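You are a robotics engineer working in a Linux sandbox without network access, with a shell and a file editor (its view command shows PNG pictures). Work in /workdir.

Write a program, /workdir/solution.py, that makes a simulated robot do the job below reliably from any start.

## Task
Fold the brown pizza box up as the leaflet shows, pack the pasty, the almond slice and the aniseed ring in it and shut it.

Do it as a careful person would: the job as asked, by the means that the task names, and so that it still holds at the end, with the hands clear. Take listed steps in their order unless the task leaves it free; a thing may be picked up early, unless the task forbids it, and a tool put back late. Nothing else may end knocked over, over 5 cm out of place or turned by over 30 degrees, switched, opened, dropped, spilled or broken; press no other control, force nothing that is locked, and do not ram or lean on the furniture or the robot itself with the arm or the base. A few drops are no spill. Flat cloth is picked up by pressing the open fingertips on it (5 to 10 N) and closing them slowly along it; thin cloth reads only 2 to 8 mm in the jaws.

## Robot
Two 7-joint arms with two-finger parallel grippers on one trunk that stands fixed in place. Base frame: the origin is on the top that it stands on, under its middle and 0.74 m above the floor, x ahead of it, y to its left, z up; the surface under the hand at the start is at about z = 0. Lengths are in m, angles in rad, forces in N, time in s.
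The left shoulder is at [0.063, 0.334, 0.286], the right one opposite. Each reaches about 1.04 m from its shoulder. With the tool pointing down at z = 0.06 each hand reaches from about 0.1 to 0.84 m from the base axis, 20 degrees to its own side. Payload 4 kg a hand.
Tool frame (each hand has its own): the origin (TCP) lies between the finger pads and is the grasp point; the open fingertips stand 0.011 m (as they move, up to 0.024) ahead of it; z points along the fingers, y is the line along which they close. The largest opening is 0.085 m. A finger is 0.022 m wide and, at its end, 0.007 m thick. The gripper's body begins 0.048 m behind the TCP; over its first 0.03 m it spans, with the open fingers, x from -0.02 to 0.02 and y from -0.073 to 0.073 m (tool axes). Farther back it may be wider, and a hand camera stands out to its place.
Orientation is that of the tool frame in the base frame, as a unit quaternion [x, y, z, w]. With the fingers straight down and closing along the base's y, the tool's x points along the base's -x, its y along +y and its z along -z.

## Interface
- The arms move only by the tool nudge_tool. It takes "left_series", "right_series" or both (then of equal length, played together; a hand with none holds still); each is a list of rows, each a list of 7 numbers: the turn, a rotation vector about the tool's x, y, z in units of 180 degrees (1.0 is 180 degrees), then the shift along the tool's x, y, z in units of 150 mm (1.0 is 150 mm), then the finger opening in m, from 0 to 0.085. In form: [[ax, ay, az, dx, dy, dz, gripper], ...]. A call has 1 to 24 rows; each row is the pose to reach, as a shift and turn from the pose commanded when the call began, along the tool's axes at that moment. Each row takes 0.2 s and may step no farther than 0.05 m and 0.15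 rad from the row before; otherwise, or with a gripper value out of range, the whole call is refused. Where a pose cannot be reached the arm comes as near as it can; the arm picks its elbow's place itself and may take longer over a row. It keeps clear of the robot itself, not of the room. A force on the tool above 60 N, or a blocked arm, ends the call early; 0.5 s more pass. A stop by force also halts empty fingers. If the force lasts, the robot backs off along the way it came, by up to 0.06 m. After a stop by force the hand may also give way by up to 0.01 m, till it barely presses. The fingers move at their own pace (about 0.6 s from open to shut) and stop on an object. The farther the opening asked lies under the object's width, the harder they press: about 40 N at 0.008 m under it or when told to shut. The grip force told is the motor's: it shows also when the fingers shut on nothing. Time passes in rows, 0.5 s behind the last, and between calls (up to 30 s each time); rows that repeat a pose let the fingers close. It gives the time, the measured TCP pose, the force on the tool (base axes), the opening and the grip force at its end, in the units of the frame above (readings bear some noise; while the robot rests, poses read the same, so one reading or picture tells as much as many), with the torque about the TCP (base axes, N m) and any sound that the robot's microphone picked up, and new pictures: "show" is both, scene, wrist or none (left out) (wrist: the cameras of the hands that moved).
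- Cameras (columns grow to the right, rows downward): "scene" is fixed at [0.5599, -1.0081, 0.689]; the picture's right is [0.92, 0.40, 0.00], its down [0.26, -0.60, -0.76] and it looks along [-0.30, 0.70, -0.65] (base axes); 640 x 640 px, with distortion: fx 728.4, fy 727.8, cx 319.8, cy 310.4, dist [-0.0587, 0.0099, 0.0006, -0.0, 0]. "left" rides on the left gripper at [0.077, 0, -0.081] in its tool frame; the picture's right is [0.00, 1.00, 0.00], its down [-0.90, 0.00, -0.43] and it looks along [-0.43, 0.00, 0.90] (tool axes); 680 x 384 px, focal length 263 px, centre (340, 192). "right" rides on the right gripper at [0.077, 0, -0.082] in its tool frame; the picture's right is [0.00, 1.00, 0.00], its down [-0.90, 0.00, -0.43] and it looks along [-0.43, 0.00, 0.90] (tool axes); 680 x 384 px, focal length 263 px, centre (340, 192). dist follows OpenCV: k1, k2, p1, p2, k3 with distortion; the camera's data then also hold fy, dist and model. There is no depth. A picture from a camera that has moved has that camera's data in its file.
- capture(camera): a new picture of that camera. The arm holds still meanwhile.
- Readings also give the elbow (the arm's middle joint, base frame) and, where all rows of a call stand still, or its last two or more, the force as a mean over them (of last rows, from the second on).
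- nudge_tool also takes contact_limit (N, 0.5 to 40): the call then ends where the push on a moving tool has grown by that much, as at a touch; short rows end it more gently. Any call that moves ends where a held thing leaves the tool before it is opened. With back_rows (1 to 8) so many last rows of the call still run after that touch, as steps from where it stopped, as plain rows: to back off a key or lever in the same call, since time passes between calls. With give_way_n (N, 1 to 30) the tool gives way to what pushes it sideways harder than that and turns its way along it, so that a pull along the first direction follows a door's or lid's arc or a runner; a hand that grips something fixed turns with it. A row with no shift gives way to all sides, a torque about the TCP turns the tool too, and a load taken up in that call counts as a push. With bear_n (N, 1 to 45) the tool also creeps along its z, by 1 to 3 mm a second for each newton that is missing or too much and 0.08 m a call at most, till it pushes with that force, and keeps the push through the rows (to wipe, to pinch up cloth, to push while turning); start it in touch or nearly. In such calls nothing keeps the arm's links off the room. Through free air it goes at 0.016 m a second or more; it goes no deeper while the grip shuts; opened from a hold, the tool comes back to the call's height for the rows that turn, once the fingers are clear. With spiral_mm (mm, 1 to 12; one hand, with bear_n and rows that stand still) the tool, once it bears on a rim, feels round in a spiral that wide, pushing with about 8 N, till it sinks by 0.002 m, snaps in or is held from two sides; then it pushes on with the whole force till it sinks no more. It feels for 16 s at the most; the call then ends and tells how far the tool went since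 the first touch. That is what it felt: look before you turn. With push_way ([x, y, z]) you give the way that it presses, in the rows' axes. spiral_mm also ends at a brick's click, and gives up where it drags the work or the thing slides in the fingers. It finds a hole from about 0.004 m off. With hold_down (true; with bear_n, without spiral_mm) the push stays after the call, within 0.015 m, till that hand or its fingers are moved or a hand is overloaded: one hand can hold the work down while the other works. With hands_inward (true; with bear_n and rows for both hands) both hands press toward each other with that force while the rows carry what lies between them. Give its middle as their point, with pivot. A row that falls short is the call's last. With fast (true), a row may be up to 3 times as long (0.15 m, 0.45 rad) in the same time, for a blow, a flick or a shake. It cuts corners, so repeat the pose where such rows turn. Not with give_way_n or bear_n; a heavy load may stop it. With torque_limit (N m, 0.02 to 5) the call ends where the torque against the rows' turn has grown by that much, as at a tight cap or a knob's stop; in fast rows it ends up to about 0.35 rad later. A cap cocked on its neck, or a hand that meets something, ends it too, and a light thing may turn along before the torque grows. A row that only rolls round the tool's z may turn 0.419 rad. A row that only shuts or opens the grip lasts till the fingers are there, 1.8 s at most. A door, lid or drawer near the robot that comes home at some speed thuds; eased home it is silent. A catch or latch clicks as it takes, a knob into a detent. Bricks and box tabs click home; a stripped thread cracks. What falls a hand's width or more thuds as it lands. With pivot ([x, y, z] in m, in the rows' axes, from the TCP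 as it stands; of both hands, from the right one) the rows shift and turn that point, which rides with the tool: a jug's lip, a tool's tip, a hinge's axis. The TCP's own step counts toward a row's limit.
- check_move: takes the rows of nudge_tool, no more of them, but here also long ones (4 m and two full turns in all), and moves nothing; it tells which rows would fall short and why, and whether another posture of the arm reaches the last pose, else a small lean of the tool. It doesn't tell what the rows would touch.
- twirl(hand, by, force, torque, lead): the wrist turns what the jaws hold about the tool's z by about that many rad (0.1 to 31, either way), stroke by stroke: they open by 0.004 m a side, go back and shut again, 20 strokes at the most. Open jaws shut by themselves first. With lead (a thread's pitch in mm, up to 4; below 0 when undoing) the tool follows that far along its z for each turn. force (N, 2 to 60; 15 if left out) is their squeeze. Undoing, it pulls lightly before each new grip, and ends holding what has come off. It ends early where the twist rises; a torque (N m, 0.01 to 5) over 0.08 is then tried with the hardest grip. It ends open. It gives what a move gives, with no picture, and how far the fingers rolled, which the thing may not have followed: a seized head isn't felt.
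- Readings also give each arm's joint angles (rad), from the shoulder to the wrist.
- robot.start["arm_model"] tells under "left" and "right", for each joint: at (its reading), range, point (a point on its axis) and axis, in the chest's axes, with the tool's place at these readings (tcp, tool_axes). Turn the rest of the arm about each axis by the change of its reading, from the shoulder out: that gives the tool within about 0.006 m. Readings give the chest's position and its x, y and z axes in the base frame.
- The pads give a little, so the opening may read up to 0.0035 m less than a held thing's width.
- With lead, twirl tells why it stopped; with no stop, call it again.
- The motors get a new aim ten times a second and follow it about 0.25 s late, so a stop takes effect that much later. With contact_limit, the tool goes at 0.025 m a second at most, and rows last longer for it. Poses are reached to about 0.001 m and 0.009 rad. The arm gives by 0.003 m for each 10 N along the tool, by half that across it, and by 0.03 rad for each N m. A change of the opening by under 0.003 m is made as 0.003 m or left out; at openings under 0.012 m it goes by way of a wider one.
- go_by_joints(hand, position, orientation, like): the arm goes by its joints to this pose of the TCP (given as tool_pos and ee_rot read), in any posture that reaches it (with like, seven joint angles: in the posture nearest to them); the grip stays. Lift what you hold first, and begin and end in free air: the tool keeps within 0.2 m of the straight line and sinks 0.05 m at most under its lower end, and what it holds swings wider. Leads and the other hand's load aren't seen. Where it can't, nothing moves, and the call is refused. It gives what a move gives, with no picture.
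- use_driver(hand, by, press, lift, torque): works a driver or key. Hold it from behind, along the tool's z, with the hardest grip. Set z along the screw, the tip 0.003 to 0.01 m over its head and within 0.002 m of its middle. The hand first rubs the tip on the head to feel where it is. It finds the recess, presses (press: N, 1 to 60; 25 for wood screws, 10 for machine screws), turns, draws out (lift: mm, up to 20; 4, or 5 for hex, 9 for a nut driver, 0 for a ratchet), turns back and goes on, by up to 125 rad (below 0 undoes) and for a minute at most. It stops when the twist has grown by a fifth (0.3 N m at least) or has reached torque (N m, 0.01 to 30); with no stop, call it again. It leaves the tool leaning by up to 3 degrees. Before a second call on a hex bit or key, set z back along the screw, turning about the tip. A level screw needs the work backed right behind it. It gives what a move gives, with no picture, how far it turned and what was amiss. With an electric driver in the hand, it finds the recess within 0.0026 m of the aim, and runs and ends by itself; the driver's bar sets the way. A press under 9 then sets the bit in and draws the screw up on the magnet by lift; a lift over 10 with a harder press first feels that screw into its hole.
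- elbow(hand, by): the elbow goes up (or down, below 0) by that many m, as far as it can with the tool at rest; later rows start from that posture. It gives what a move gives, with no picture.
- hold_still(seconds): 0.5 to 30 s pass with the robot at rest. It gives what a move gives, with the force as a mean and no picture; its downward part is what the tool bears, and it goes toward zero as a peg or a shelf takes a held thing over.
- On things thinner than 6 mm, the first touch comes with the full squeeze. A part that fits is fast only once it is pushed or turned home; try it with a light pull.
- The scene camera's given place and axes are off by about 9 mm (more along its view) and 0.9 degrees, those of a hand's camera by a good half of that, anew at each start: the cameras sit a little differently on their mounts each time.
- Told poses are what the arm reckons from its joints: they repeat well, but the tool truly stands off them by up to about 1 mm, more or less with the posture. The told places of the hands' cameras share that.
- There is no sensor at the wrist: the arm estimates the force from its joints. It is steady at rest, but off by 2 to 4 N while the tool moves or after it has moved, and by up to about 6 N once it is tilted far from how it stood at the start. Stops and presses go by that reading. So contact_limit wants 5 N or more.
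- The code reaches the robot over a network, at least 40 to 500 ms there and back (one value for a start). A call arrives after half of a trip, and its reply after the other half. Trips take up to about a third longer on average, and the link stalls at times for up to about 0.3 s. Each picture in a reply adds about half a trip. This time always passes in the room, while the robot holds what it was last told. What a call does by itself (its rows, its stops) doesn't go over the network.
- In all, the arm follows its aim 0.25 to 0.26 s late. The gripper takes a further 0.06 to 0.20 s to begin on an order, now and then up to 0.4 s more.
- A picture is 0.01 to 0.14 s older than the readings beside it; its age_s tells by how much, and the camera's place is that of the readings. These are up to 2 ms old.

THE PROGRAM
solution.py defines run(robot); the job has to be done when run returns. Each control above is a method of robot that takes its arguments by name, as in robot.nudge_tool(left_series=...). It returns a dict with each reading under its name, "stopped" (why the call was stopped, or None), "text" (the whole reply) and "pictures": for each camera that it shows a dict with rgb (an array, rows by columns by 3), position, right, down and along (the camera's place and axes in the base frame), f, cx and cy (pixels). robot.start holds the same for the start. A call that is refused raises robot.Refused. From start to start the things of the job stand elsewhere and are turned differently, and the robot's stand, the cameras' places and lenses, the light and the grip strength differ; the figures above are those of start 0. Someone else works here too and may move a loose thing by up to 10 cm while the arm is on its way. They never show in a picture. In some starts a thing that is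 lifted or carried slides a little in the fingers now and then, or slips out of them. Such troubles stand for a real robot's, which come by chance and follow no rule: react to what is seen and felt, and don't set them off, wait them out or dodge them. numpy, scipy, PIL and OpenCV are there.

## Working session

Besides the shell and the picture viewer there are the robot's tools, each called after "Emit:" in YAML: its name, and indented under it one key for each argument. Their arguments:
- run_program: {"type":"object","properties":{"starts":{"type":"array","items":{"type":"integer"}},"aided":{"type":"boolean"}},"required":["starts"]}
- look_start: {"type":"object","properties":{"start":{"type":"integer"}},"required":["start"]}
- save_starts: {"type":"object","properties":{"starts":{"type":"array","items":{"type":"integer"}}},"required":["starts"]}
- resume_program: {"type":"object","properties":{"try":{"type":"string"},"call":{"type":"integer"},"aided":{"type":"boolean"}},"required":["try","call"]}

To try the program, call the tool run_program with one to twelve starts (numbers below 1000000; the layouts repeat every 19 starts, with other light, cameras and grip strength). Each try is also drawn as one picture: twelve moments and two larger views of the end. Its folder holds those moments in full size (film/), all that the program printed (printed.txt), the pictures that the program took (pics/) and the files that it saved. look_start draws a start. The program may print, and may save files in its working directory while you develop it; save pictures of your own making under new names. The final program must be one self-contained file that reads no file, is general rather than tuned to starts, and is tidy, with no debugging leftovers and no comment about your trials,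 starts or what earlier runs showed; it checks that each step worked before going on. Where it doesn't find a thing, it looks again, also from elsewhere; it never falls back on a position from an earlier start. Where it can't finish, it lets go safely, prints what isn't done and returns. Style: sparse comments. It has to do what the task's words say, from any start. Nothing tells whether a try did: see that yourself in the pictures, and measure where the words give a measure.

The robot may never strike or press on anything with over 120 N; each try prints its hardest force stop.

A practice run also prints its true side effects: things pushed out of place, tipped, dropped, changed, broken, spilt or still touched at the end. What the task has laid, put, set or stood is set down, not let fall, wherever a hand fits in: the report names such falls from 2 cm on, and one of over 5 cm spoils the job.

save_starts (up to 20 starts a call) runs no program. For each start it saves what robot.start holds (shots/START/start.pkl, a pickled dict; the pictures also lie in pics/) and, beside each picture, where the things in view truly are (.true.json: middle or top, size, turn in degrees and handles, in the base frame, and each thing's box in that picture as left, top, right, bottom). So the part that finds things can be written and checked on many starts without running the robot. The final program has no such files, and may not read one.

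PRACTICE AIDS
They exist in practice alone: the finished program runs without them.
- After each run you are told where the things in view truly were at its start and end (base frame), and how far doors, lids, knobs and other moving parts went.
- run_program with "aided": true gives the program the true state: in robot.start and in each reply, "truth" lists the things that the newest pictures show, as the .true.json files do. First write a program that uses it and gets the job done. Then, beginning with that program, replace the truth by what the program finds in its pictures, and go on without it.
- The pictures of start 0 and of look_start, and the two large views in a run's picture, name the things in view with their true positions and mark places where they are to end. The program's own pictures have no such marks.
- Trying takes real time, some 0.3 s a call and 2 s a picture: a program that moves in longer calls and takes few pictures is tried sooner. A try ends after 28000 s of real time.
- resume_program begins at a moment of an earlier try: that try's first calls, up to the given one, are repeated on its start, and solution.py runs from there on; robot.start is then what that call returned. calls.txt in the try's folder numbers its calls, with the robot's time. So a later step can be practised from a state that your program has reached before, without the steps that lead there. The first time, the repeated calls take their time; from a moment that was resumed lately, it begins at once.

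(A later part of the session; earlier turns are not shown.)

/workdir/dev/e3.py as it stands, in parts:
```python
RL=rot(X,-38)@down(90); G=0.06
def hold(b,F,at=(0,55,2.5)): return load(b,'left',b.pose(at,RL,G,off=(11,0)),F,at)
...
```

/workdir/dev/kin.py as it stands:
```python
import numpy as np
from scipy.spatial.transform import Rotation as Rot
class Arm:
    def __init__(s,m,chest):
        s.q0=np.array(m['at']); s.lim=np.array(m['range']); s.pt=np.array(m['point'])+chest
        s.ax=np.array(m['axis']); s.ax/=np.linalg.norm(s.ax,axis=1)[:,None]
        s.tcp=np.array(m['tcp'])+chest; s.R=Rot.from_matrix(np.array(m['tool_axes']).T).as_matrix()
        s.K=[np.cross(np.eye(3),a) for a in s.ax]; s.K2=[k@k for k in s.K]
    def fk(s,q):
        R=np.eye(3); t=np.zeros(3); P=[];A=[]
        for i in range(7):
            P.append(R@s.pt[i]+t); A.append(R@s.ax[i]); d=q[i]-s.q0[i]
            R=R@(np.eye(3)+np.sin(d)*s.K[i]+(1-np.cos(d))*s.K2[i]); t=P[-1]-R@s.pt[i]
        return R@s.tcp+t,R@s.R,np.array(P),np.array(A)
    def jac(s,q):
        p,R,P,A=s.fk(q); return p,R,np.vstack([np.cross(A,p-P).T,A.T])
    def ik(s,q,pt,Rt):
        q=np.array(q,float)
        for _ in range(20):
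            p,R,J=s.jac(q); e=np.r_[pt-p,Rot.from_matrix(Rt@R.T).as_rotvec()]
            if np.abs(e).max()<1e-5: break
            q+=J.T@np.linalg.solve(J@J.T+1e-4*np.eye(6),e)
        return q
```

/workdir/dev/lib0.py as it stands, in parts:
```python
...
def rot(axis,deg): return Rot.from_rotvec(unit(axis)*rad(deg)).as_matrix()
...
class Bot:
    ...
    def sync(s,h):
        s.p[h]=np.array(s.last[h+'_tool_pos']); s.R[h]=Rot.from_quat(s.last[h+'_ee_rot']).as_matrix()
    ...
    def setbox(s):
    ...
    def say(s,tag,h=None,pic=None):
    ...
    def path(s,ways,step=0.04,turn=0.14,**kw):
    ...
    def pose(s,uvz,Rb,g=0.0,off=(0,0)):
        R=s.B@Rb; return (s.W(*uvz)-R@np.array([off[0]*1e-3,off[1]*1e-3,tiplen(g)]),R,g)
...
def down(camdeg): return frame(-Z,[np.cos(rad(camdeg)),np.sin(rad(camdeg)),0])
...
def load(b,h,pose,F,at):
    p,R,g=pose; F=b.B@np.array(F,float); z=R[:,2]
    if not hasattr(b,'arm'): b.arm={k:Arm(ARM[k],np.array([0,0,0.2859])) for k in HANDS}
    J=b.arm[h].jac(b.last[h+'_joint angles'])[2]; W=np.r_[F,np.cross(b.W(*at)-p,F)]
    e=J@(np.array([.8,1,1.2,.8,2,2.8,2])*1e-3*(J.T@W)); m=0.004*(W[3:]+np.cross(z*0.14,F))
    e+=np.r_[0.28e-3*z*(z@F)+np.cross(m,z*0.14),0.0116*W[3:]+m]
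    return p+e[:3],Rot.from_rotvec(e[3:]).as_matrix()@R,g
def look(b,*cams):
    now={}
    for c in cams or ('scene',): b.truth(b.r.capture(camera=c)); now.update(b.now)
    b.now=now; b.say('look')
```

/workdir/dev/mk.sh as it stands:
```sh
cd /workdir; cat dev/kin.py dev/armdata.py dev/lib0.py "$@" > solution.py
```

Emit:
run_program:
  starts: [1]
  aided: true

```text
start 1: the program ran to its end; ended at 40 s after 25 calls; force stops 0; side effects: bake box is still touched; picture: runs/010_start1/film.png
truly, at the start (base frame, m): brown pizza box middle [0.345, -0.419, 0.002], turned 17.0 degrees; pasty middle [0.609, -0.513, 0.023], turned 137.0 degrees; brown pizza box inside top [0.344, -0.417, 0.003], turned 17.0 degrees; almond slice middle [0.553, -0.574, 0.023], turned 137.0 degrees; aniseed ring middle [0.495, -0.637, 0.022], turned 137.0 degrees; brown pizza box inner wall middle [0.391, -0.567, 0.002], turned to 0.0 degrees (shut 90.0, open 0.0); baking board middle [0.553, -0.574, 0.006], turned 137.0 degrees; brown pizza box wall top middle [0.384, -0.546, 0.002], turned to 0.0 degrees (shut 90.0, open 0.0); brown pizza box right front ear middle [0.478, -0.494, 0.002], turned to 0.0 degrees (shut 90.0, open 0.0); brown pizza box front wall middle [0.377, -0.525, 0.002], turned to -0.0 degrees (shut 90.0, open 0.0); brown pizza box lid flap middle [0.251, -0.116, 0.002], turned to 0.0 degrees (shut 90.0, open 0.0); brown pizza box right lid wing middle [0.372, -0.181, 0.002], turned to 0.0 degrees (shut 90.0, open 0.0); brown pizza box leaflet middle [0.563, -0.186, 0.133], turned -50.0 degrees; brown pizza box left front ear middle [0.277, -0.557, 0.002], turned to 0.0 degrees (shut 90.0, open 0.0); brown pizza box right side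 middle [0.446, -0.387, 0.002], turned to 0.0 degrees (shut 90.0, open 0.0); brown pizza box lid middle [0.28, -0.212, 0.002], turned to 0.0 degrees (shut 90.0, open 0.0)
truly, at the end (base frame, m): brown pizza box middle [0.346, -0.42, 0.001], turned 18.0 degrees; pasty middle [0.609, -0.513, 0.023], turned 137.0 degrees; brown pizza box inside top [0.346, -0.418, 0.003], turned 18.0 degrees; almond slice middle [0.553, -0.574, 0.023], turned 137.0 degrees; aniseed ring middle [0.495, -0.637, 0.022], turned 137.0 degrees; brown pizza box back wall middle [0.313, -0.314, 0.002], turned to 0.4 degrees (shut 90.0, open 0.0); brown pizza box left side middle [0.256, -0.448, 0.019], turned to 63.4 degrees (shut 90.0, open 0.0); brown pizza box left front ear middle [0.29, -0.555, 0.018], turned to -0.0 degrees (shut 90.0, open 0.0); brown pizza box left back ear middle [0.223, -0.344, 0.018], turned to 0.4 degrees (shut 90.0, open 0.0); brown pizza box right back ear middle [0.402, -0.286, 0.019], turned to -0.5 degrees (shut 90.0, open 0.0); brown pizza box right side middle [0.436, -0.391, 0.019], turned to 67.7 degrees (shut 90.0, open 0.0); brown pizza box front wall middle [0.38, -0.525, 0.002], turned to -0.0 degrees (shut 90.0, open 0.0); brown pizza box wall top middle [0.387, -0.547, 0.002], turned to -0.0 degrees (shut 90.0, open 0.0); brown pizza box lid middle [0.281, -0.214, 0.002], turned to -0.4 degrees (shut 90.0, open 0.0); brown pizza box inner wall middle [0.393, -0.567, 0.002], turned to -0.0 degrees (shut 90.0, open 0.0); brown pizza box left lid wing middle [0.188, -0.24, 0.002], turned to 0.0 degrees (shut 90.0, open 0.0)
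truly, parts that move: brown pizza box inner wall turns from 90 (shut) to 0 (open) degrees: 0 at the start, 0 to 0 on the way, -0 at the end; brown pizza box wall top turns from 90 (shut) to 0 (open) degrees: 0 at the start, 0 to 0 on the way, -0 at the end; brown pizza box right front ear turns from 90 (shut) to 0 (open) degrees: 0 at the start, -0.5 to 0 on the way, -0.5 at the end; brown pizza box front wall turns from 90 (shut) to 0 (open) degrees: -0 at the start, -0 to -0 on the way, -0 at the end; brown pizza box lid flap turns from 90 (shut) to 0 (open) degrees: 0 at the start, 0 to 0 on the way, 0 at the end; brown pizza box right lid wing turns from 90 (shut) to 0 (open) degrees: 0 at the start, 0 to 0 on the way, -0 at the end; brown pizza box left front ear turns from 90 (shut) to 0 (open) degrees: 0 at the start, 0 to 0 on the way, -0 at the end; brown pizza box right side turns from 90 (shut) to 0 (open) degrees: 0 at the start, 0 to 134.4 on the way, 67.7 at the end
9s hold:  box[ 0.3 -0.2  1. ] y17.0 t0 | l tip[-0.5 49.2  8.6] F[ 0.   2.7 34.1] g63.2
9s look:  box[ 0.3 -0.2  1. ] y17.0 t0
12s pre:  box[ 0.3 -0.2  1. ] y17.0 t0 | l tip[ 0.5 48.8  8.5] F[-5.5  3.4 34.1] g63.2 | r tip[ 92.3 -20.4   3.1] F[13.6  0.2  1. ] g62.0
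14s 50: rs=49 box[-0.7  0.1  1. ] y17.0 t0 | l tip[ 0.2 48.5  8.5] F[-5.4  2.8 33.6] g63.2 | r tip[ 78.4 -20.8  31.3] F[12.4 -1.3  5.5] g62.4
16s off: rs=21 box[-0.7  0.1  1. ] y17.0 t0
18s 85: rs=84 box[-0.7  0.1  1. ] y17.0 t0 | r tip[ 59.  -20.1  29. ] F[ 6.8 -0.4 -3.3] g60.8
19s 110: rs=112 box[-0.7  0.1  1. ] y17.0 t0 | r tip[ 45.8 -20.1  28.4] F[ 7.2  1.5 -0.7] g61.2
20s off: rs=56 box[-0.7  0.1  1. ] y17.0 t0
22s 125: rs=124 box[-0.7  0.1  1. ] y17.0 t0 | r tip[ 39.8 -20.1  27.2] F[4.6 0.1 5.3] g61.2
23s off: rs=62 box[-0.7  0.1  1. ] y17.0 t0
25s 135: rs=134 box[-0.7  0.1  1. ] y17.0 t0 | r tip[ 35.9 -19.7  23.9] F[4.6 0.1 3.6] g61.2
26s off: rfe=-0 rbe=-0 rs=68 box[-0.7  0.1  1. ] y17.0 t0
31s pre: rbe=-0 rs=68 box[ 0.3 -0.2  1. ] y17.0 t0 | l tip[-1.  48.4  8.6] F[ 2.5  4.3 33.4] g63.2 | r tip[-93.6 -39.7   3.1] F[-11.9   1.5   2.5] g62.0
32s 50: rbe=-0 rs=68 ls=46 box[ 1.2 -0.5  1. ] y18.0 t0 | l tip[ 0.1 47.9  8.7] F[ 2.9  3.3 32.8] g63.2 | r tip[-79.9 -41.2  30.2] F[-13.2  -0.5   2.6] g62.0
34s off: rbe=-0 rs=68 ls=19 box[ 0.9 -1.5  1. ] y18.0 t0
36s 85: rfe=-0 rbe=-0 rs=68 ls=82 box[ 0.9 -1.5  1. ] y18.0 t0 | r tip[-60.6 -40.8  31.1] F[-5.9 -0.5  0.3] g61.2
38s 130: rfe=-0 rbe=-0 rs=68 ls=127 box[ 0.9 -1.5  1. ] y18.0 t0 | r tip[-38.5 -41.   26.6] F[-2.4 -0.5  5.1] g61.2
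39s off: rbe=-0 rs=68 ls=64 box[ 0.9 -1.5  1. ] y18.0 t0
40s look: rbe=-0 rs=68 ls=63 box[ 0.9 -1.5  1. ] y18.0 t0
```

```bash
cd /workdir
cat > dev/e4.py <<'EOF'
c=lambda a:np.cos(rad(a)); sn=lambda a:np.sin(rad(a))
def over(b,s,v,tops):
    RR=rot(Y,5*s)@down(-90); g=0.06; off=(0,30*s*np.sign(RR[0,1]))
    P=lambda u,z,F=(0,0): load(b,'right',b.pose((s*u,v,z),RR,g,off),(s*F[0],0,F[1]),(s*u,v,z))
    D=lambda a: P(86.5+27*c(a)+1.4*sn(a),1.4+27*sn(a)-1.4*c(a),(-8*sn(a),8*c(a)))
    b.path({'right':[P(115,70),P(115,28)]})
    for top in tops:
        b.path({'right':[D(a) for a in np.linspace(90,top,6)]}); b.say(top,'right')
        b.path({'right':[D(140),D(110),D(90),P(105,30)]}); b.say('off')
    b.path({'right':[P(105,70)]})
FING=np.array([(x,y*w,-z) for x in(-11,11) for y in(-1,1) for z,w in((0,7),(10,12),(16,12),(22,12),(28,12),(34,12))])
def ear(b,h,s,e,Rb,top):
    H=np.array([86.5*s,88.2*e,0]); pts=FING@Rb.T; z0=12-pts[:,2].min(); pts=pts[pts[:,2]+z0<36]
    def E(a,dz=0,r=30):
        er=np.array([-s*sn(a),e*c(a),0]); et=np.array([-s*c(a),-e*sn(a),0])
        return b.pose(H+r*er-et*(1.4+(pts@et).max())+Z*(z0+dz),Rb)
    b.path({h:[E(-25,45),E(-25)]+[E(a) for a in np.linspace(0,top,10)]},step=0.025); b.say(f'ear{top}',h)
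    b.path({h:[E(a) for a in (140,110,80)]+[E(70,45)]},step=0.025); b.say('off')
def run(robot):
    b=Bot(robot); look(b); b.setbox()
    over(b,-1,-40,(150,172)); over(b,1,-20,(176,))
    ear(b,'right',1,-1,down(-90),172); ear(b,'right',-1,-1,down(-90),172)
    b.path({'left':[b.pose((0,55,40),RL,G),b.pose((0,120,80),RL,0)]}); b.sync('left')
    RH=rot(X,15)@down(-90)
    b.path({'right':[b.pose((0,-40,60),RH,0.04),b.pose((0,-40,10),RH,0.04,(11,0)),load(b,'right',b.pose((0,-40,2.5),RH,0.04,(11,0)),(0,0,-12),(0,-40,2.5))]})
    R=rot(X,-30)@down(90)
    ear(b,'left',1,1,R,172); ear(b,'left',-1,1,R,172); look(b,'scene','left')
EOF
sh dev/mk.sh dev/e3.py dev/e4.py
```

```text
(no output)
```

Emit:
resume_program:
  try: "010_start1"
  call: 25
  aided: true

```text
start 1: the program ran to its end; ended at 86 s after 23 calls; force stops 1, the hardest at 63 N; side effects: bake box is still touched; picture: runs/011_start1/film.png
truly, at the start (base frame, m): brown pizza box middle [0.345, -0.419, 0.002], turned 17.0 degrees; pasty middle [0.609, -0.513, 0.023], turned 137.0 degrees; brown pizza box inside top [0.344, -0.417, 0.003], turned 17.0 degrees; almond slice middle [0.553, -0.574, 0.023], turned 137.0 degrees; aniseed ring middle [0.495, -0.637, 0.022], turned 137.0 degrees; brown pizza box inner wall middle [0.391, -0.567, 0.002], turned to 0.0 degrees (shut 90.0, open 0.0); baking board middle [0.553, -0.574, 0.006], turned 137.0 degrees; brown pizza box wall top middle [0.384, -0.546, 0.002], turned to 0.0 degrees (shut 90.0, open 0.0); brown pizza box right front ear middle [0.478, -0.494, 0.002], turned to 0.0 degrees (shut 90.0, open 0.0); brown pizza box front wall middle [0.377, -0.525, 0.002], turned to -0.0 degrees (shut 90.0, open 0.0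); brown pizza box lid flap middle [0.251, -0.116, 0.002], turned to 0.0 degrees (shut 90.0, open 0.0); brown pizza box right lid wing middle [0.372, -0.181, 0.002], turned to 0.0 degrees (shut 90.0, open 0.0); brown pizza box leaflet middle [0.563, -0.186, 0.133], turned -50.0 degrees; brown pizza box left front ear middle [0.277, -0.557, 0.002], turned to 0.0 degrees (shut 90.0, open 0.0); brown pizza box right side middle [0.446, -0.387, 0.002], turned to 0.0 degrees (shut 90.0, open 0.0); brown pizza box lid middle [0.28, -0.212, 0.002], turned to 0.0 degrees (shut 90.0, open 0.0)
truly, at the end (base frame, m): brown pizza box middle [0.389, -0.437, 0.002], turned 26.0 degrees; pasty middle [0.636, -0.533, 0.023], turned 137.0 degrees; brown pizza box inside top [0.388, -0.435, 0.003], turned 26.0 degrees; almond slice middle [0.579, -0.594, 0.023], turned 137.0 degrees; aniseed ring middle [0.521, -0.656, 0.022], turned 137.0 degrees; brown pizza box left side middle [0.308, -0.477, 0.02], turned to 79.4 degrees (shut 90.0, open 0.0); brown pizza box left back ear middle [0.26, -0.378, 0.02], turned to 2.8 degrees (shut 90.0, open 0.0); brown pizza box left lid wing middle [0.206, -0.283, 0.002], turned to 0.3 degrees (shut 90.0, open 0.0); brown pizza box front wall middle [0.438, -0.536, 0.002], turned to 0.5 degrees (shut 90.0, open 0.0); brown pizza box back wall middle [0.34, -0.337, 0.002], turned to 0.0 degrees (shut 90.0, open 0.0); brown pizza box lid middle [0.293, -0.243, 0.002], turned to -0.0 degrees (shut 90.0, open 0.0); brown pizza box right side middle [0.472, -0.396, 0.02], turned to 71.8 degrees (shut 90.0, open 0.0); brown pizza box left front ear middle [0.356, -0.578, 0.02], turned to -5.8 degrees (shut 90.0, open 0.0); brown pizza box right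 front ear middle [0.492, -0.487, 0.027], turned to 83.8 degrees (shut 90.0, open 0.0); brown pizza box wall top middle [0.448, -0.556, 0.002], turned to 0.5 degrees (shut 90.0, open 0.0); brown pizza box right back ear middle [0.413, -0.323, 0.026], turned to 81.4 degrees (shut 90.0, open 0.0)
truly, parts that move: brown pizza box inner wall turns from 90 (shut) to 0 (open) degrees: 0 at the start, 0 to 1.3 on the way, 1.3 at the end; brown pizza box wall top turns from 90 (shut) to 0 (open) degrees: 0 at the start, 0 to 0.5 on the way, 0.5 at the end; brown pizza box right front ear turns from 90 (shut) to 0 (open) degrees: 0 at the start, -24.8 to 164.7 on the way, 83.8 at the end; brown pizza box front wall turns from 90 (shut) to 0 (open) degrees: -0 at the start, -0 to 0.5 on the way, 0.5 at the end; brown pizza box lid flap turns from 90 (shut) to 0 (open) degrees: 0 at the start, 0 to 0 on the way, 0 at the end; brown pizza box right lid wing turns from 90 (shut) to 0 (open) degrees: 0 at the start, 0 to 0 on the way, 0 at the end; brown pizza box left front ear turns from 90 (shut) to 0 (open) degrees: 0 at the start, -34.5 to 0 on the way, -5.8 at the end; brown pizza box right side turns from 90 (shut) to 0 (open) degrees: 0 at the start, 0 to 145.9 on the way, 71.8 at the end
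40s look: rbe=-0 rs=68 ls=63 box[-0.3 -0.3  1. ] y18.0 t0 taken
44s 150: rfe=-0 lfe=-8 rbe=-0 lbe=-8 rs=68 ls=140 box[-0.3 -0.3  1. ] y18.0 t0 | r tip[-34.6 -42.   22. ] F[-6.8 -0.9 14.8] g62.0
45s off: rfe=-0 rbe=-0 rs=68 ls=72 box[-0.3 -0.3  1. ] y18.0 t0
48s 172: rfe=-0 lfe=-34 rbe=-0 lbe=-34 rs=68 ls=149 box[-0.3 -0.3  1. ] y18.0 t0 | r tip[-36.2 -41.   16. ] F[-14.1  -2.   24.1] g63.2
50s off: rfe=-0 lfe=-22 rbe=-0 lbe=-22 rs=68 ls=79 box[-0.3 -0.3  1. ] y18.0 t0
55s 176: rfe=-25 lfe=-22 rbe=-25 lbe=-22 rs=146 ls=79 box[-1.3 -0.   1. ] y17.0 t0 | r tip[ 39.5 -20.7  14.2] F[12.7  2.1 18.4] g63.6
57s off: rfe=-10 rbe=-10 lbe=-22 rs=77 ls=79 box[-1.3 -0.   1. ] y17.0 t0
62s ear172: rfe=165 rbe=-10 lbe=-22 rs=72 ls=79 box[-1.3 -0.   1. ] y17.0 t0 | r tip[ 66.7 -60.4  12.3] F[-1.4 -0.7  0.3] g0.0
64s off: rfe=84 rbe=-10 lbe=-22 rs=72 ls=79 box[-1.6 -1.   1. ] y17.0 t0
67s ear172: rfe=84 lfe=-6 rbe=-10 lbe=-21 rs=72 ls=81 box[-1.6 -1.   2. ] y17.0 t0 | r tip[-108.1 -110.8   30.5] F[-1.   0.3  7.8] g0.0 stops so far: 1, the hardest at 63 N stopped in row 13 (right hand): the force on the tool passed its limit at 63 N (the readings are from after the stop); the commanded pose is now the measured one
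69s off: iw=1 rfe=84 lfe=-6 rbe=-10 lbe=-21 rs=72 ls=80 box[14.4  9.7  2. ] y25.0 t0 stops so far: 1, the hardest at 63 N
77s ear172: iw=1 rfe=84 lfe=-6 rbe=159 lbe=-21 rs=72 ls=79 box[12.5 10.3  2. ] y26.0 t0 | l tip[68.2 60.3 17.5] F[-1.1  1.4 -1.4] g0.0 stops so far: 1, the hardest at 63 N
79s off: iw=1 rfe=84 lfe=-6 rbe=82 rs=72 ls=79 box[12.5 10.3  2. ] y26.0 t0 stops so far: 1, the hardest at 63 N
84s ear172: wt=0 rfe=84 lfe=-6 rbe=81 lbe=14 rs=72 ls=99 box[ 31.1 -33.5   2. ] y30.0 t0 | l tip[-74.9  66.   26.9] F[-3.2 17.2 15.8] g0.0 stops so far: 1, the hardest at 63 N
86s off: wt=0 fw=0 rfe=84 lfe=-6 rbe=81 lbe=3 rs=72 ls=79 box[ 35.4 -29.6   2. ] y26.0 t0 stops so far: 1, the hardest at 63 N
86s look: wt=0 fw=0 rfe=84 lfe=-6 rbe=81 lbe=3 rs=72 ls=79 box[ 35.4 -29.6   2. ] y26.0 t0 stops so far: 1, the hardest at 63 N
```

```bash
cd /workdir
cat > dev/e5.py <<'EOF'
def front(b):
    RR=rot(X,5)@down(0); g=0.06; off=(0,-30*np.sign(RR[1,1]))
    P=lambda w,z,F=(0,0): load(b,'right',b.pose((0,-w,z),RR,g,off),(0,-F[0],F[1]),(0,-w,z))
    b.path({'right':[P(183,70),P(180,8),P(179,0,(0,-2)),P(174,0,(0,-2)),P(172.5,0,(-8,-1))]}); b.say('pre',HANDS)
    A=lambda a,N,T: P(91.5+80.5*c(a),0.3+80.5*sn(a),(-N*c(a)-T*sn(a),-N*sn(a)+T*c(a)))
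    b.path({'right':[A(a,8,min(2.5,a*0.2)) for a in (2,5,10,18,26,34,42,50,58,66,74)]}); b.say('74',HANDS)
    b.path({'right':[P(165,55),P(180,50)]}); b.say('off')
    RR=rot(X,10)@down(0); g=0.038; sg=np.sign(RR[1,1])
    def Q(v,z,back,F=(0,0),g=g): return load(b,'right',b.pose((0,v,z),RR,g,(0,sg*(g*500+back))),(0,F[0],F[1]),(0,v,z))
    b.path({'right':[Q(-180,70,7),Q(-180,22,7)]+[Q(-93-81*c(a),81*sn(a)-12,9,(3,0)) for a in (30,45,60,75,88)]}); b.say('up','right')
    for a in (30,60,90,110,130):
        w=min(a,90); h=np.array([-91.5+7*sn(w),39.6+7*c(w)])+22*np.array([sn(a),c(a)])+1.4*np.array([-c(a),sn(a)])
        b.path({'right':[Q(*h,np.interp(a,[70,100],[7,0]),(9*c(a)+(4 if a>70 else 0),-9*sn(a)))]},step=0.006); b.say(f'psi{a}','right')
    look(b,'right')
    b.path({'right':[Q(-72,14,0,g=0.028)]*2}); b.say('c1','right')
    b.path({'right':[Q(-78,12,0,g=0.018)]*2}); b.say('c2','right')
    RR=down(0)
    b.path({'right':[b.pose((0,-88,9),RR,0.012)]*2}); b.say('c3','right')
    b.path({'right':[b.pose((0,-88,9),RR,0.003)]*2}); b.say('c4','right'); look(b,'right')
    b.path({'right':[b.pose((0,-88,9),RR,0.03)]*3}); b.say('open','right')
    b.path({'right':[b.pose((0,-88,90),RR,0.06)]}); look(b,'right','scene')
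def run(robot):
    b=Bot(robot); look(b); b.setbox()
    ear(b,'right',1,-1,down(-90),174); ear(b,'right',-1,-1,down(-90),174)
    b.path({'left':[b.pose((0,55,40),RL,G),b.pose((0,120,80),RL,0)]})
    RH=rot(X,15)@down(-90)
    b.path({'right':[b.pose((0,-40,60),RH,0.04),b.pose((0,-40,10),RH,0.04,(11,0)),load(b,'right',b.pose((0,-40,2.5),RH,0.04,(11,0)),(0,0,-12),(0,-40,2.5))]})
    R=rot(X,-30)@down(90)
    ear(b,'left',1,1,R,176); ear(b,'left',-1,1,R,176)
    b.path({'right':[b.pose((0,-40,60),RH,0.04),b.pose((0,-150,80),down(0),0.06)],'left':[b.pose((0,55,70),RL,G),b.pose((0,55,12),RL,G,off=(11,0))]})
    b.path({'left':[hold(b,(0,-3,-30))]},step=0.006); look(b,'scene'); b.setbox()
    front(b)
EOF
sh dev/mk.sh dev/e3.py dev/e4.py dev/e5.py
cat > dev/sheet.py <<'EOF'
import sys,glob,cv2,numpy as np
d=sorted(glob.glob(f'/workdir/runs/{sys.argv[1]}*'))[-1]
fs=[f for f in sorted(glob.glob(d+'/pics/*.png')) if '000_' not in f]
print([f.split('/')[-1][:-4] for f in fs])
sel=sys.argv[2:]
if sel and sel[0].startswith('-'): fs=fs[int(sel[0]):]
elif sel: fs=[f for f in fs if any(k in f.split('/')[-1] for k in sel)]
out=[]
for f in fs:
    i=cv2.imread(f)
    if 'scene' in f: i=cv2.resize(i[260:486,100:500],(680,384),interpolation=cv2.INTER_CUBIC)
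    i=cv2.convertScaleAbs(i,alpha=min(2,125/i.mean())); cv2.putText(i,f.split('/')[-1][:-4],(5,20),0,0.6,(0,0,255),2); out.append(i)
n=2 if len(out)<=4 else 3
while len(out)%n: out.append(out[0]*0)
cv2.imwrite('/workdir/pics/a.png',np.vstack([np.hstack(out[i:i+n]) for i in range(0,len(out),n)]))
EOF
```

```text
(no output)
```

Emit:
resume_program:
  try: "010_start1"
  call: 25
  aided: true

```text
start 1: the program ran to its end; ended at 103 s after 33 calls; force stops 0; side effects: bake box is still touched; picture: runs/012_start1/film.png
truly, at the start (base frame, m): brown pizza box middle [0.345, -0.419, 0.002], turned 17.0 degrees; pasty middle [0.609, -0.513, 0.023], turned 137.0 degrees; brown pizza box inside top [0.344, -0.417, 0.003], turned 17.0 degrees; almond slice middle [0.553, -0.574, 0.023], turned 137.0 degrees; aniseed ring middle [0.495, -0.637, 0.022], turned 137.0 degrees; brown pizza box inner wall middle [0.391, -0.567, 0.002], turned to 0.0 degrees (shut 90.0, open 0.0); baking board middle [0.553, -0.574, 0.006], turned 137.0 degrees; brown pizza box wall top middle [0.384, -0.546, 0.002], turned to 0.0 degrees (shut 90.0, open 0.0); brown pizza box right front ear middle [0.478, -0.494, 0.002], turned to 0.0 degrees (shut 90.0, open 0.0); brown pizza box front wall middle [0.377, -0.525, 0.002], turned to -0.0 degrees (shut 90.0, open 0.0); brown pizza box lid flap middle [0.251, -0.116, 0.002], turned to 0.0 degrees (shut 90.0, open 0.0); brown pizza box right lid wing middle [0.372, -0.181, 0.002], turned to 0.0 degrees (shut 90.0, open 0.0); brown pizza box leaflet middle [0.563, -0.186, 0.133], turned -50.0 degrees; brown pizza box left front ear middle [0.277, -0.557, 0.002], turned to 0.0 degrees (shut 90.0, open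 0.0); brown pizza box right side middle [0.446, -0.387, 0.002], turned to 0.0 degrees (shut 90.0, open 0.0); brown pizza box lid middle [0.28, -0.212, 0.002], turned to 0.0 degrees (shut 90.0, open 0.0)
truly, at the end (base frame, m): brown pizza box middle [0.342, -0.408, 0.001], turned 22.0 degrees; pasty middle [0.609, -0.513, 0.023], turned 137.0 degrees; brown pizza box inside top [0.341, -0.407, 0.003], turned 22.0 degrees; almond slice middle [0.553, -0.574, 0.023], turned 137.0 degrees; aniseed ring middle [0.495, -0.637, 0.022], turned 137.0 degrees; brown pizza box inner wall middle [0.383, -0.509, 0.063], turned to 1.4 degrees (shut 90.0, open 0.0); brown pizza box back wall middle [0.3, -0.306, 0.002], turned to 0.3 degrees (shut 90.0, open 0.0); brown pizza box wall top middle [0.381, -0.504, 0.041], turned to 1.3 degrees (shut 90.0, open 0.0); brown pizza box right back ear middle [0.383, -0.295, 0.03], turned to 87.4 degrees (shut 90.0, open 0.0); brown pizza box front wall middle [0.379, -0.498, 0.02], turned to 73.2 degrees (shut 90.0, open 0.0); brown pizza box right side middle [0.433, -0.371, 0.017], turned to 52.2 degrees (shut 90.0, open 0.0); brown pizza box right front ear middle [0.448, -0.459, 0.031], turned to 92.3 degrees (shut 90.0, open 0.0); brown pizza box left side middle [0.249, -0.446, 0.015], turned to 43.3 degrees (shut 90.0, open 0.0); brown pizza box left back ear middle [0.207, -0.344, 0.014], turned to -1.3 degrees (shut 90.0, open 0.0); brown pizza box left front ear middle [0.291, -0.55, 0.014], turned to -1.2 degrees (shut 90.0, open 0.0); brown pizza box lid middle [0.26, -0.208, 0.002], turned to -0.3 degrees (shut 90.0, open 0.0)
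truly, parts that move: brown pizza box inner wall turns from 90 (shut) to 0 (open) degrees: 0 at the start, 0 to 11 on the way, 1.4 at the end; brown pizza box wall top turns from 90 (shut) to 0 (open) degrees: 0 at the start, 0 to 13.1 on the way, 1.3 at the end; brown pizza box right front ear turns from 90 (shut) to 0 (open) degrees: 0 at the start, 0 to 159.8 on the way, 92.3 at the end; brown pizza box front wall turns from 90 (shut) to 0 (open) degrees: -0 at the start, -0 to 127.5 on the way, 73.2 at the end; brown pizza box lid flap turns from 90 (shut) to 0 (open) degrees: 0 at the start, 0 to 0 on the way, 0 at the end; brown pizza box right lid wing turns from 90 (shut) to 0 (open) degrees: 0 at the start, 0 to 0 on the way, -0 at the end; brown pizza box left front ear turns from 90 (shut) to 0 (open) degrees: 0 at the start, -1.5 to 0 on the way, -1.2 at the end; brown pizza box right side turns from 90 (shut) to 0 (open) degrees: 0 at the start, 0 to 67.7 on the way, 52.2 at the end
3 box[-0.5 12.3  2. ] y22.0 t0
77s look: rfe=80 lfe=-1 rbe=88 lbe=-1 rs=63 ls=43 box[-0.5 12.3  1. ] y22.0 t0
79s pre: rfe=80 lfe=-1 rbe=88 lbe=-1 rs=63 ls=43 box[ 0.2 -0.1  1. ] y22.0 t0 | l tip[ 4.1 35.2  8.9] F[-3.1  6.4 26.9] g62.8 | r tip[  -0.4 -141.5    3.1] F[-0.1 -5.9  2.8] g60.8
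82s 74: iw=11 wt=12 fw=64 rfe=80 lfe=-1 rbe=88 lbe=-1 rs=63 ls=43 box[ 0.2 -0.1  1. ] y22.0 t0 | l tip[ 4.1 35.1  8.9] F[-3.2  6.3 26.8] g62.8 | r tip[ -0.3 -82.6  78.4] F[ 0.3 -3.3  4. ] g60.5
84s off: iw=1 wt=1 fw=29 rfe=80 lfe=-1 rbe=88 lbe=-1 rs=63 ls=43 box[ 0.2 -0.1  1. ] y22.0 t0
86s up: iw=5 wt=6 fw=86 rfe=87 lfe=-1 rbe=88 lbe=-1 rs=63 ls=43 box[ 0.2 -0.1  1. ] y22.0 t0 | r tip[   0.2 -121.7   63.5] F[ 0.5 -2.4 -1.3] g37.6
88s psi30: iw=6 wt=8 fw=102 rfe=122 lfe=-1 rbe=88 lbe=-1 rs=62 ls=43 box[ 0.2 -0.1  1. ] y22.0 t0 | r tip[ -0.3 -98.6  58.2] F[ 1.3 -2.6  0.7] g37.6
89s psi60: iw=7 wt=10 fw=111 rfe=152 lfe=-1 rbe=88 lbe=-1 rs=61 ls=43 box[ 0.2 -0.1  1. ] y22.0 t0 | r tip[ -0.6 -90.2  49.7] F[ 0.4 -2.3  4.6] g38.0
90s psi90: iw=9 wt=13 fw=118 rfe=160 lfe=-1 rbe=88 lbe=-1 rs=53 ls=43 box[ 0.2 -0.1  1. ] y22.0 t0 | r tip[ -0.1 -81.8  37. ] F[ 1.1 -2.7  8.2] g39.6
92s psi110: iw=3 wt=7 fw=120 rfe=160 lfe=-1 rbe=88 lbe=-1 rs=49 ls=43 box[ 0.2 -0.1  1. ] y22.0 t0 | r tip[ -0.4 -81.6  28.9] F[ 1.8 -1.5  5.9] g40.0
93s psi130: iw=2 wt=6 fw=122 rfe=159 lfe=-1 rbe=88 lbe=-1 rs=47 ls=44 box[ 0.2 -0.1  1. ] y22.0 t0 | r tip[ -0.4 -86.2  23.6] F[ 1.1 -1.1  7.3] g40.0
93s look: iw=2 wt=5 fw=122 rfe=159 lfe=-1 rbe=88 lbe=-1 rs=47 ls=44 box[ 0.2 -0.1  1. ] y22.0 t0
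94s c1: iw=5 wt=7 fw=123 rfe=157 lfe=-1 rbe=88 lbe=-1 rs=42 ls=42 box[ 0.2 -0.1  1. ] y22.0 t0 | r tip[ -0.1 -87.   15.4] F[-0.6 -4.   8. ] g29.6
95s c2: iw=2 wt=3 fw=123 rfe=153 lfe=-1 rbe=88 lbe=-1 rs=41 ls=41 box[ 0.2 -0.1  1. ] y22.0 t0 | r tip[  0.2 -88.4  12.4] F[ 0.6 -3.1  5.7] g19.2
96s c3: iw=4 wt=5 fw=125 rfe=155 lfe=-1 rbe=88 lbe=-1 rs=40 ls=40 box[ 0.2 -0.1  1. ] y22.0 t0 | r tip[  0.1 -91.8  11.5] F[-1.1 -7.4  6.4] g12.0
98s c4: iw=1 wt=1 fw=124 rfe=151 lfe=-1 rbe=88 lbe=-1 rs=39 ls=39 box[ 0.2 -0.1  1. ] y22.0 t0 | r tip[  0.2 -91.9  11.6] F[-1.3 -7.8  6. ] g3.2
98s look: iw=1 wt=1 fw=124 rfe=151 lfe=-1 rbe=88 lbe=-1 rs=39 ls=39 box[ 0.2 -0.1  1. ] y22.0 t0
101s open: iw=9 wt=12 fw=128 rfe=151 lfe=-1 rbe=88 lbe=-1 rs=35 ls=35 box[ 0.2 -0.1  1. ] y22.0 t0 | r tip[  0.4 -94.1  10.9] F[ -0.9 -11.7   3.1] g30.8
103s look: iw=1 wt=1 fw=73 rfe=92 lfe=-1 rbe=87 lbe=-1 rs=52 ls=43 box[ 0.2 -0.1  1. ] y22.0 t0
```

```bash
cd /workdir; ls; ls dev runs; cat dev/lib0.py
```

```text
dev
pics
runs
shots
solution.py
start0
dev:
armdata.py
e1.py
e2.py
e3.py
e4.py
e5.py
fitk.py
kin.py
lib0.py
mk.sh
sheet.py
vis.py

runs:
002_start1
003_start1
004_start0
005_start0
006_start0
007_start0
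008_start0
009_start0
010_start1
011_start1
012_start1
import numpy as np, cv2, json, pickle, time
from scipy.spatial.transform import Rotation as Rot
np.set_printoptions(precision=1,suppress=True,linewidth=200)
Z=np.array([0,0,1.]); HANDS=('left','right'); rad=np.radians
def unit(v):
    v=np.asarray(v,float); return v/np.linalg.norm(v)
def frame(z,x):
    z=unit(z); x=np.asarray(x,float); x=unit(x-z*(x@z)); return np.column_stack([x,np.cross(z,x),z])
def rot(axis,deg): return Rot.from_rotvec(unit(axis)*rad(deg)).as_matrix()
def tiplen(g): return 0.011+np.sqrt(0.0575**2-(g/2-0.0055)**2)-0.044
SH={'inner wall':'iw','wall top':'wt','front wall':'fw','right front ear':'rfe','left front ear':'lfe','right back ear':'rbe','left back ear':'lbe','right side':'rs','left side':'ls','back wall':'bw','lid':'lid','lid flap':'flap','right lid wing':'rw','left lid wing':'lw'}
class Bot:
    def __init__(s,robot):
        s.r=robot; s.last=robot.start; s.p={}; s.R={}; s.g={}; s.T={}; s.log=[]
        for h in HANDS: s.sync(h); s.g[h]=min(0.085,max(0,robot.start[h+'_finger_gap']))
        s.truth(); s.setbox()
    def sync(s,h):
        s.p[h]=np.array(s.last[h+'_tool_pos']); s.R[h]=Rot.from_quat(s.last[h+'_ee_rot']).as_matrix()
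    def truth(s,r=None):
        r=r or s.last
        s.now={t['name'].replace('brown pizza box ',''):t for t in r.get('truth',[])}; s.T.update(s.now)
    def setbox(s):
        B=s.T['brown pizza box']; s.o=np.array([*B['centre'][:2],0]); a=rad(B['yaw'])
        PV={'right side':(86.5,0),'left side':(-86.5,0),'front wall':(0,-91.5),'back wall':(0,91.5)}
        A=[(0,0)];Q=[B['centre'][:2]]
        for n,v in PV.items():
            if n in s.now: A.append(v); Q.append(s.now[n]['pivot'][:2])
        if len(A)>2:
            A=np.array(A)@[1e-3,1e-3j]; Q=np.array(Q)@[1,1j]
            a=np.angle(np.sum((Q-Q.mean())*np.conj(A-A.mean()))); o=Q.mean()-A.mean()*np.exp(1j*a); s.o=np.array([o.real,o.imag,0])
        s.B=rot(Z,np.degrees(a)); s.U,s.V=s.B[:,0],s.B[:,1]
    def W(s,u,v,z): return s.o+s.B@np.array([u,v,z])*1e-3
    def loc(s,p): return s.B.T@(np.array(p)-s.o)*1e3
    def say(s,tag,h=None,pic=None):
        if pic: s.truth(s.r.capture(camera=pic))
        t=' '.join(f"{SH[n]}={s.now[n]['now']:.0f}" for n in SH if n in s.now and abs(s.now[n]['now'])>0.4)
        B=s.now.get('brown pizza box')
        if B: t+=f" box{s.loc(B['centre'])} y{B['yaw']} t{B['tilt']}"
        for k in ([h] if isinstance(h,str) else h or []):
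            g=s.last[k+'_finger_gap']; R=Rot.from_quat(s.last[k+'_ee_rot']).as_matrix()
            t+=f" | {k[0]} tip{s.loc(s.last[k+'_tool_pos']+R[:,2]*tiplen(g))} F{s.B.T@s.last[k+'_ft_force']} g{g*1e3:.1f}"
        ex=[l for l in s.last['text'].split('\n') if not l.startswith(('t:','left_','right_','chest','left joints','right joints'))]
        print(f"{s.last['t']:.0f}s {tag}: {t}",*ex)
    def path(s,ways,step=0.04,turn=0.14,**kw):
        hs=list(ways); cur={h:(s.p[h],s.R[h],s.g[h]) for h in hs}; out={h:[] for h in hs}
        for k in range(len(ways[hs[0]])):
            n=1
            for h in hs:
                p,R,g=ways[h][k]; p0,R0,g0=cur[h]
                n=max(n,int(np.ceil(max(np.linalg.norm(p-p0)/step,Rot.from_matrix(R0.T@R).magnitude()/turn)-1e-6)))
            for h in hs:
                p,R,g=ways[h][k]; p0,R0,g0=cur[h]; rv=Rot.from_matrix(R0.T@R).as_rotvec()
                out[h]+=[(p0+(p-p0)*j/n,R0@Rot.from_rotvec(rv*j/n).as_matrix(),g) for j in range(1,n+1)]; cur[h]=(p,R,g)
        for i in range(0,len(out[hs[0]]),24):
            a={}
            for h in hs:
                p0,A=s.p[h],s.R[h]
                a[h+'_series']=[[float(v) for v in [*(Rot.from_matrix(A.T@Q).as_rotvec()/np.pi),*(A.T@(q-p0)/0.15),g]] for q,Q,g in out[h][i:i+24]]
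            s.last=s.r.nudge_tool(**a,**kw); s.truth()
            for h in hs: s.p[h],s.R[h],s.g[h]=out[h][i:i+24][-1]
            s.log.append({k:v for k,v in s.last.items() if k!='pictures'}|{'way':{h:out[h][i:i+24] for h in hs}}); pickle.dump(s.log,open('log.pkl','wb'))
            if s.last['stopped'] or 'bear_n' in kw or 'out of reach' in s.last['text']:
                for h in hs: s.sync(h)
                break
        return s.last
    def go(s,h,p=None,R=None,g=None,**kw):
        p=s.p[h] if p is None else np.asarray(p,float); R=s.R[h] if R is None else R; g=s.g[h] if g is None else g
        return s.path({h:[(p,R,g)]},**kw)
    def pose(s,uvz,Rb,g=0.0,off=(0,0)):
        R=s.B@Rb; return (s.W(*uvz)-R@np.array([off[0]*1e-3,off[1]*1e-3,tiplen(g)]),R,g)
    def wait(s,t): s.last=s.r.hold_still(seconds=t); s.truth()
def down(camdeg): return frame(-Z,[np.cos(rad(camdeg)),np.sin(rad(camdeg)),0])
X=np.array([1.,0,0]); Y=np.array([0,1.,0])
def load(b,h,pose,F,at):
    p,R,g=pose; F=b.B@np.array(F,float); z=R[:,2]
    if not hasattr(b,'arm'): b.arm={k:Arm(ARM[k],np.array([0,0,0.2859])) for k in HANDS}
    J=b.arm[h].jac(b.last[h+'_joint angles'])[2]; W=np.r_[F,np.cross(b.W(*at)-p,F)]
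    e=J@(np.array([.8,1,1.2,.8,2,2.8,2])*1e-3*(J.T@W)); m=0.004*(W[3:]+np.cross(z*0.14,F))
    e+=np.r_[0.28e-3*z*(z@F)+np.cross(m,z*0.14),0.0116*W[3:]+m]
    return p+e[:3],Rot.from_rotvec(e[3:]).as_matrix()@R,g
def look(b,*cams):
    now={}
    for c in cams or ('scene',): b.truth(b.r.capture(camera=c)); now.update(b.now)
    b.now=now; b.say('look')
```

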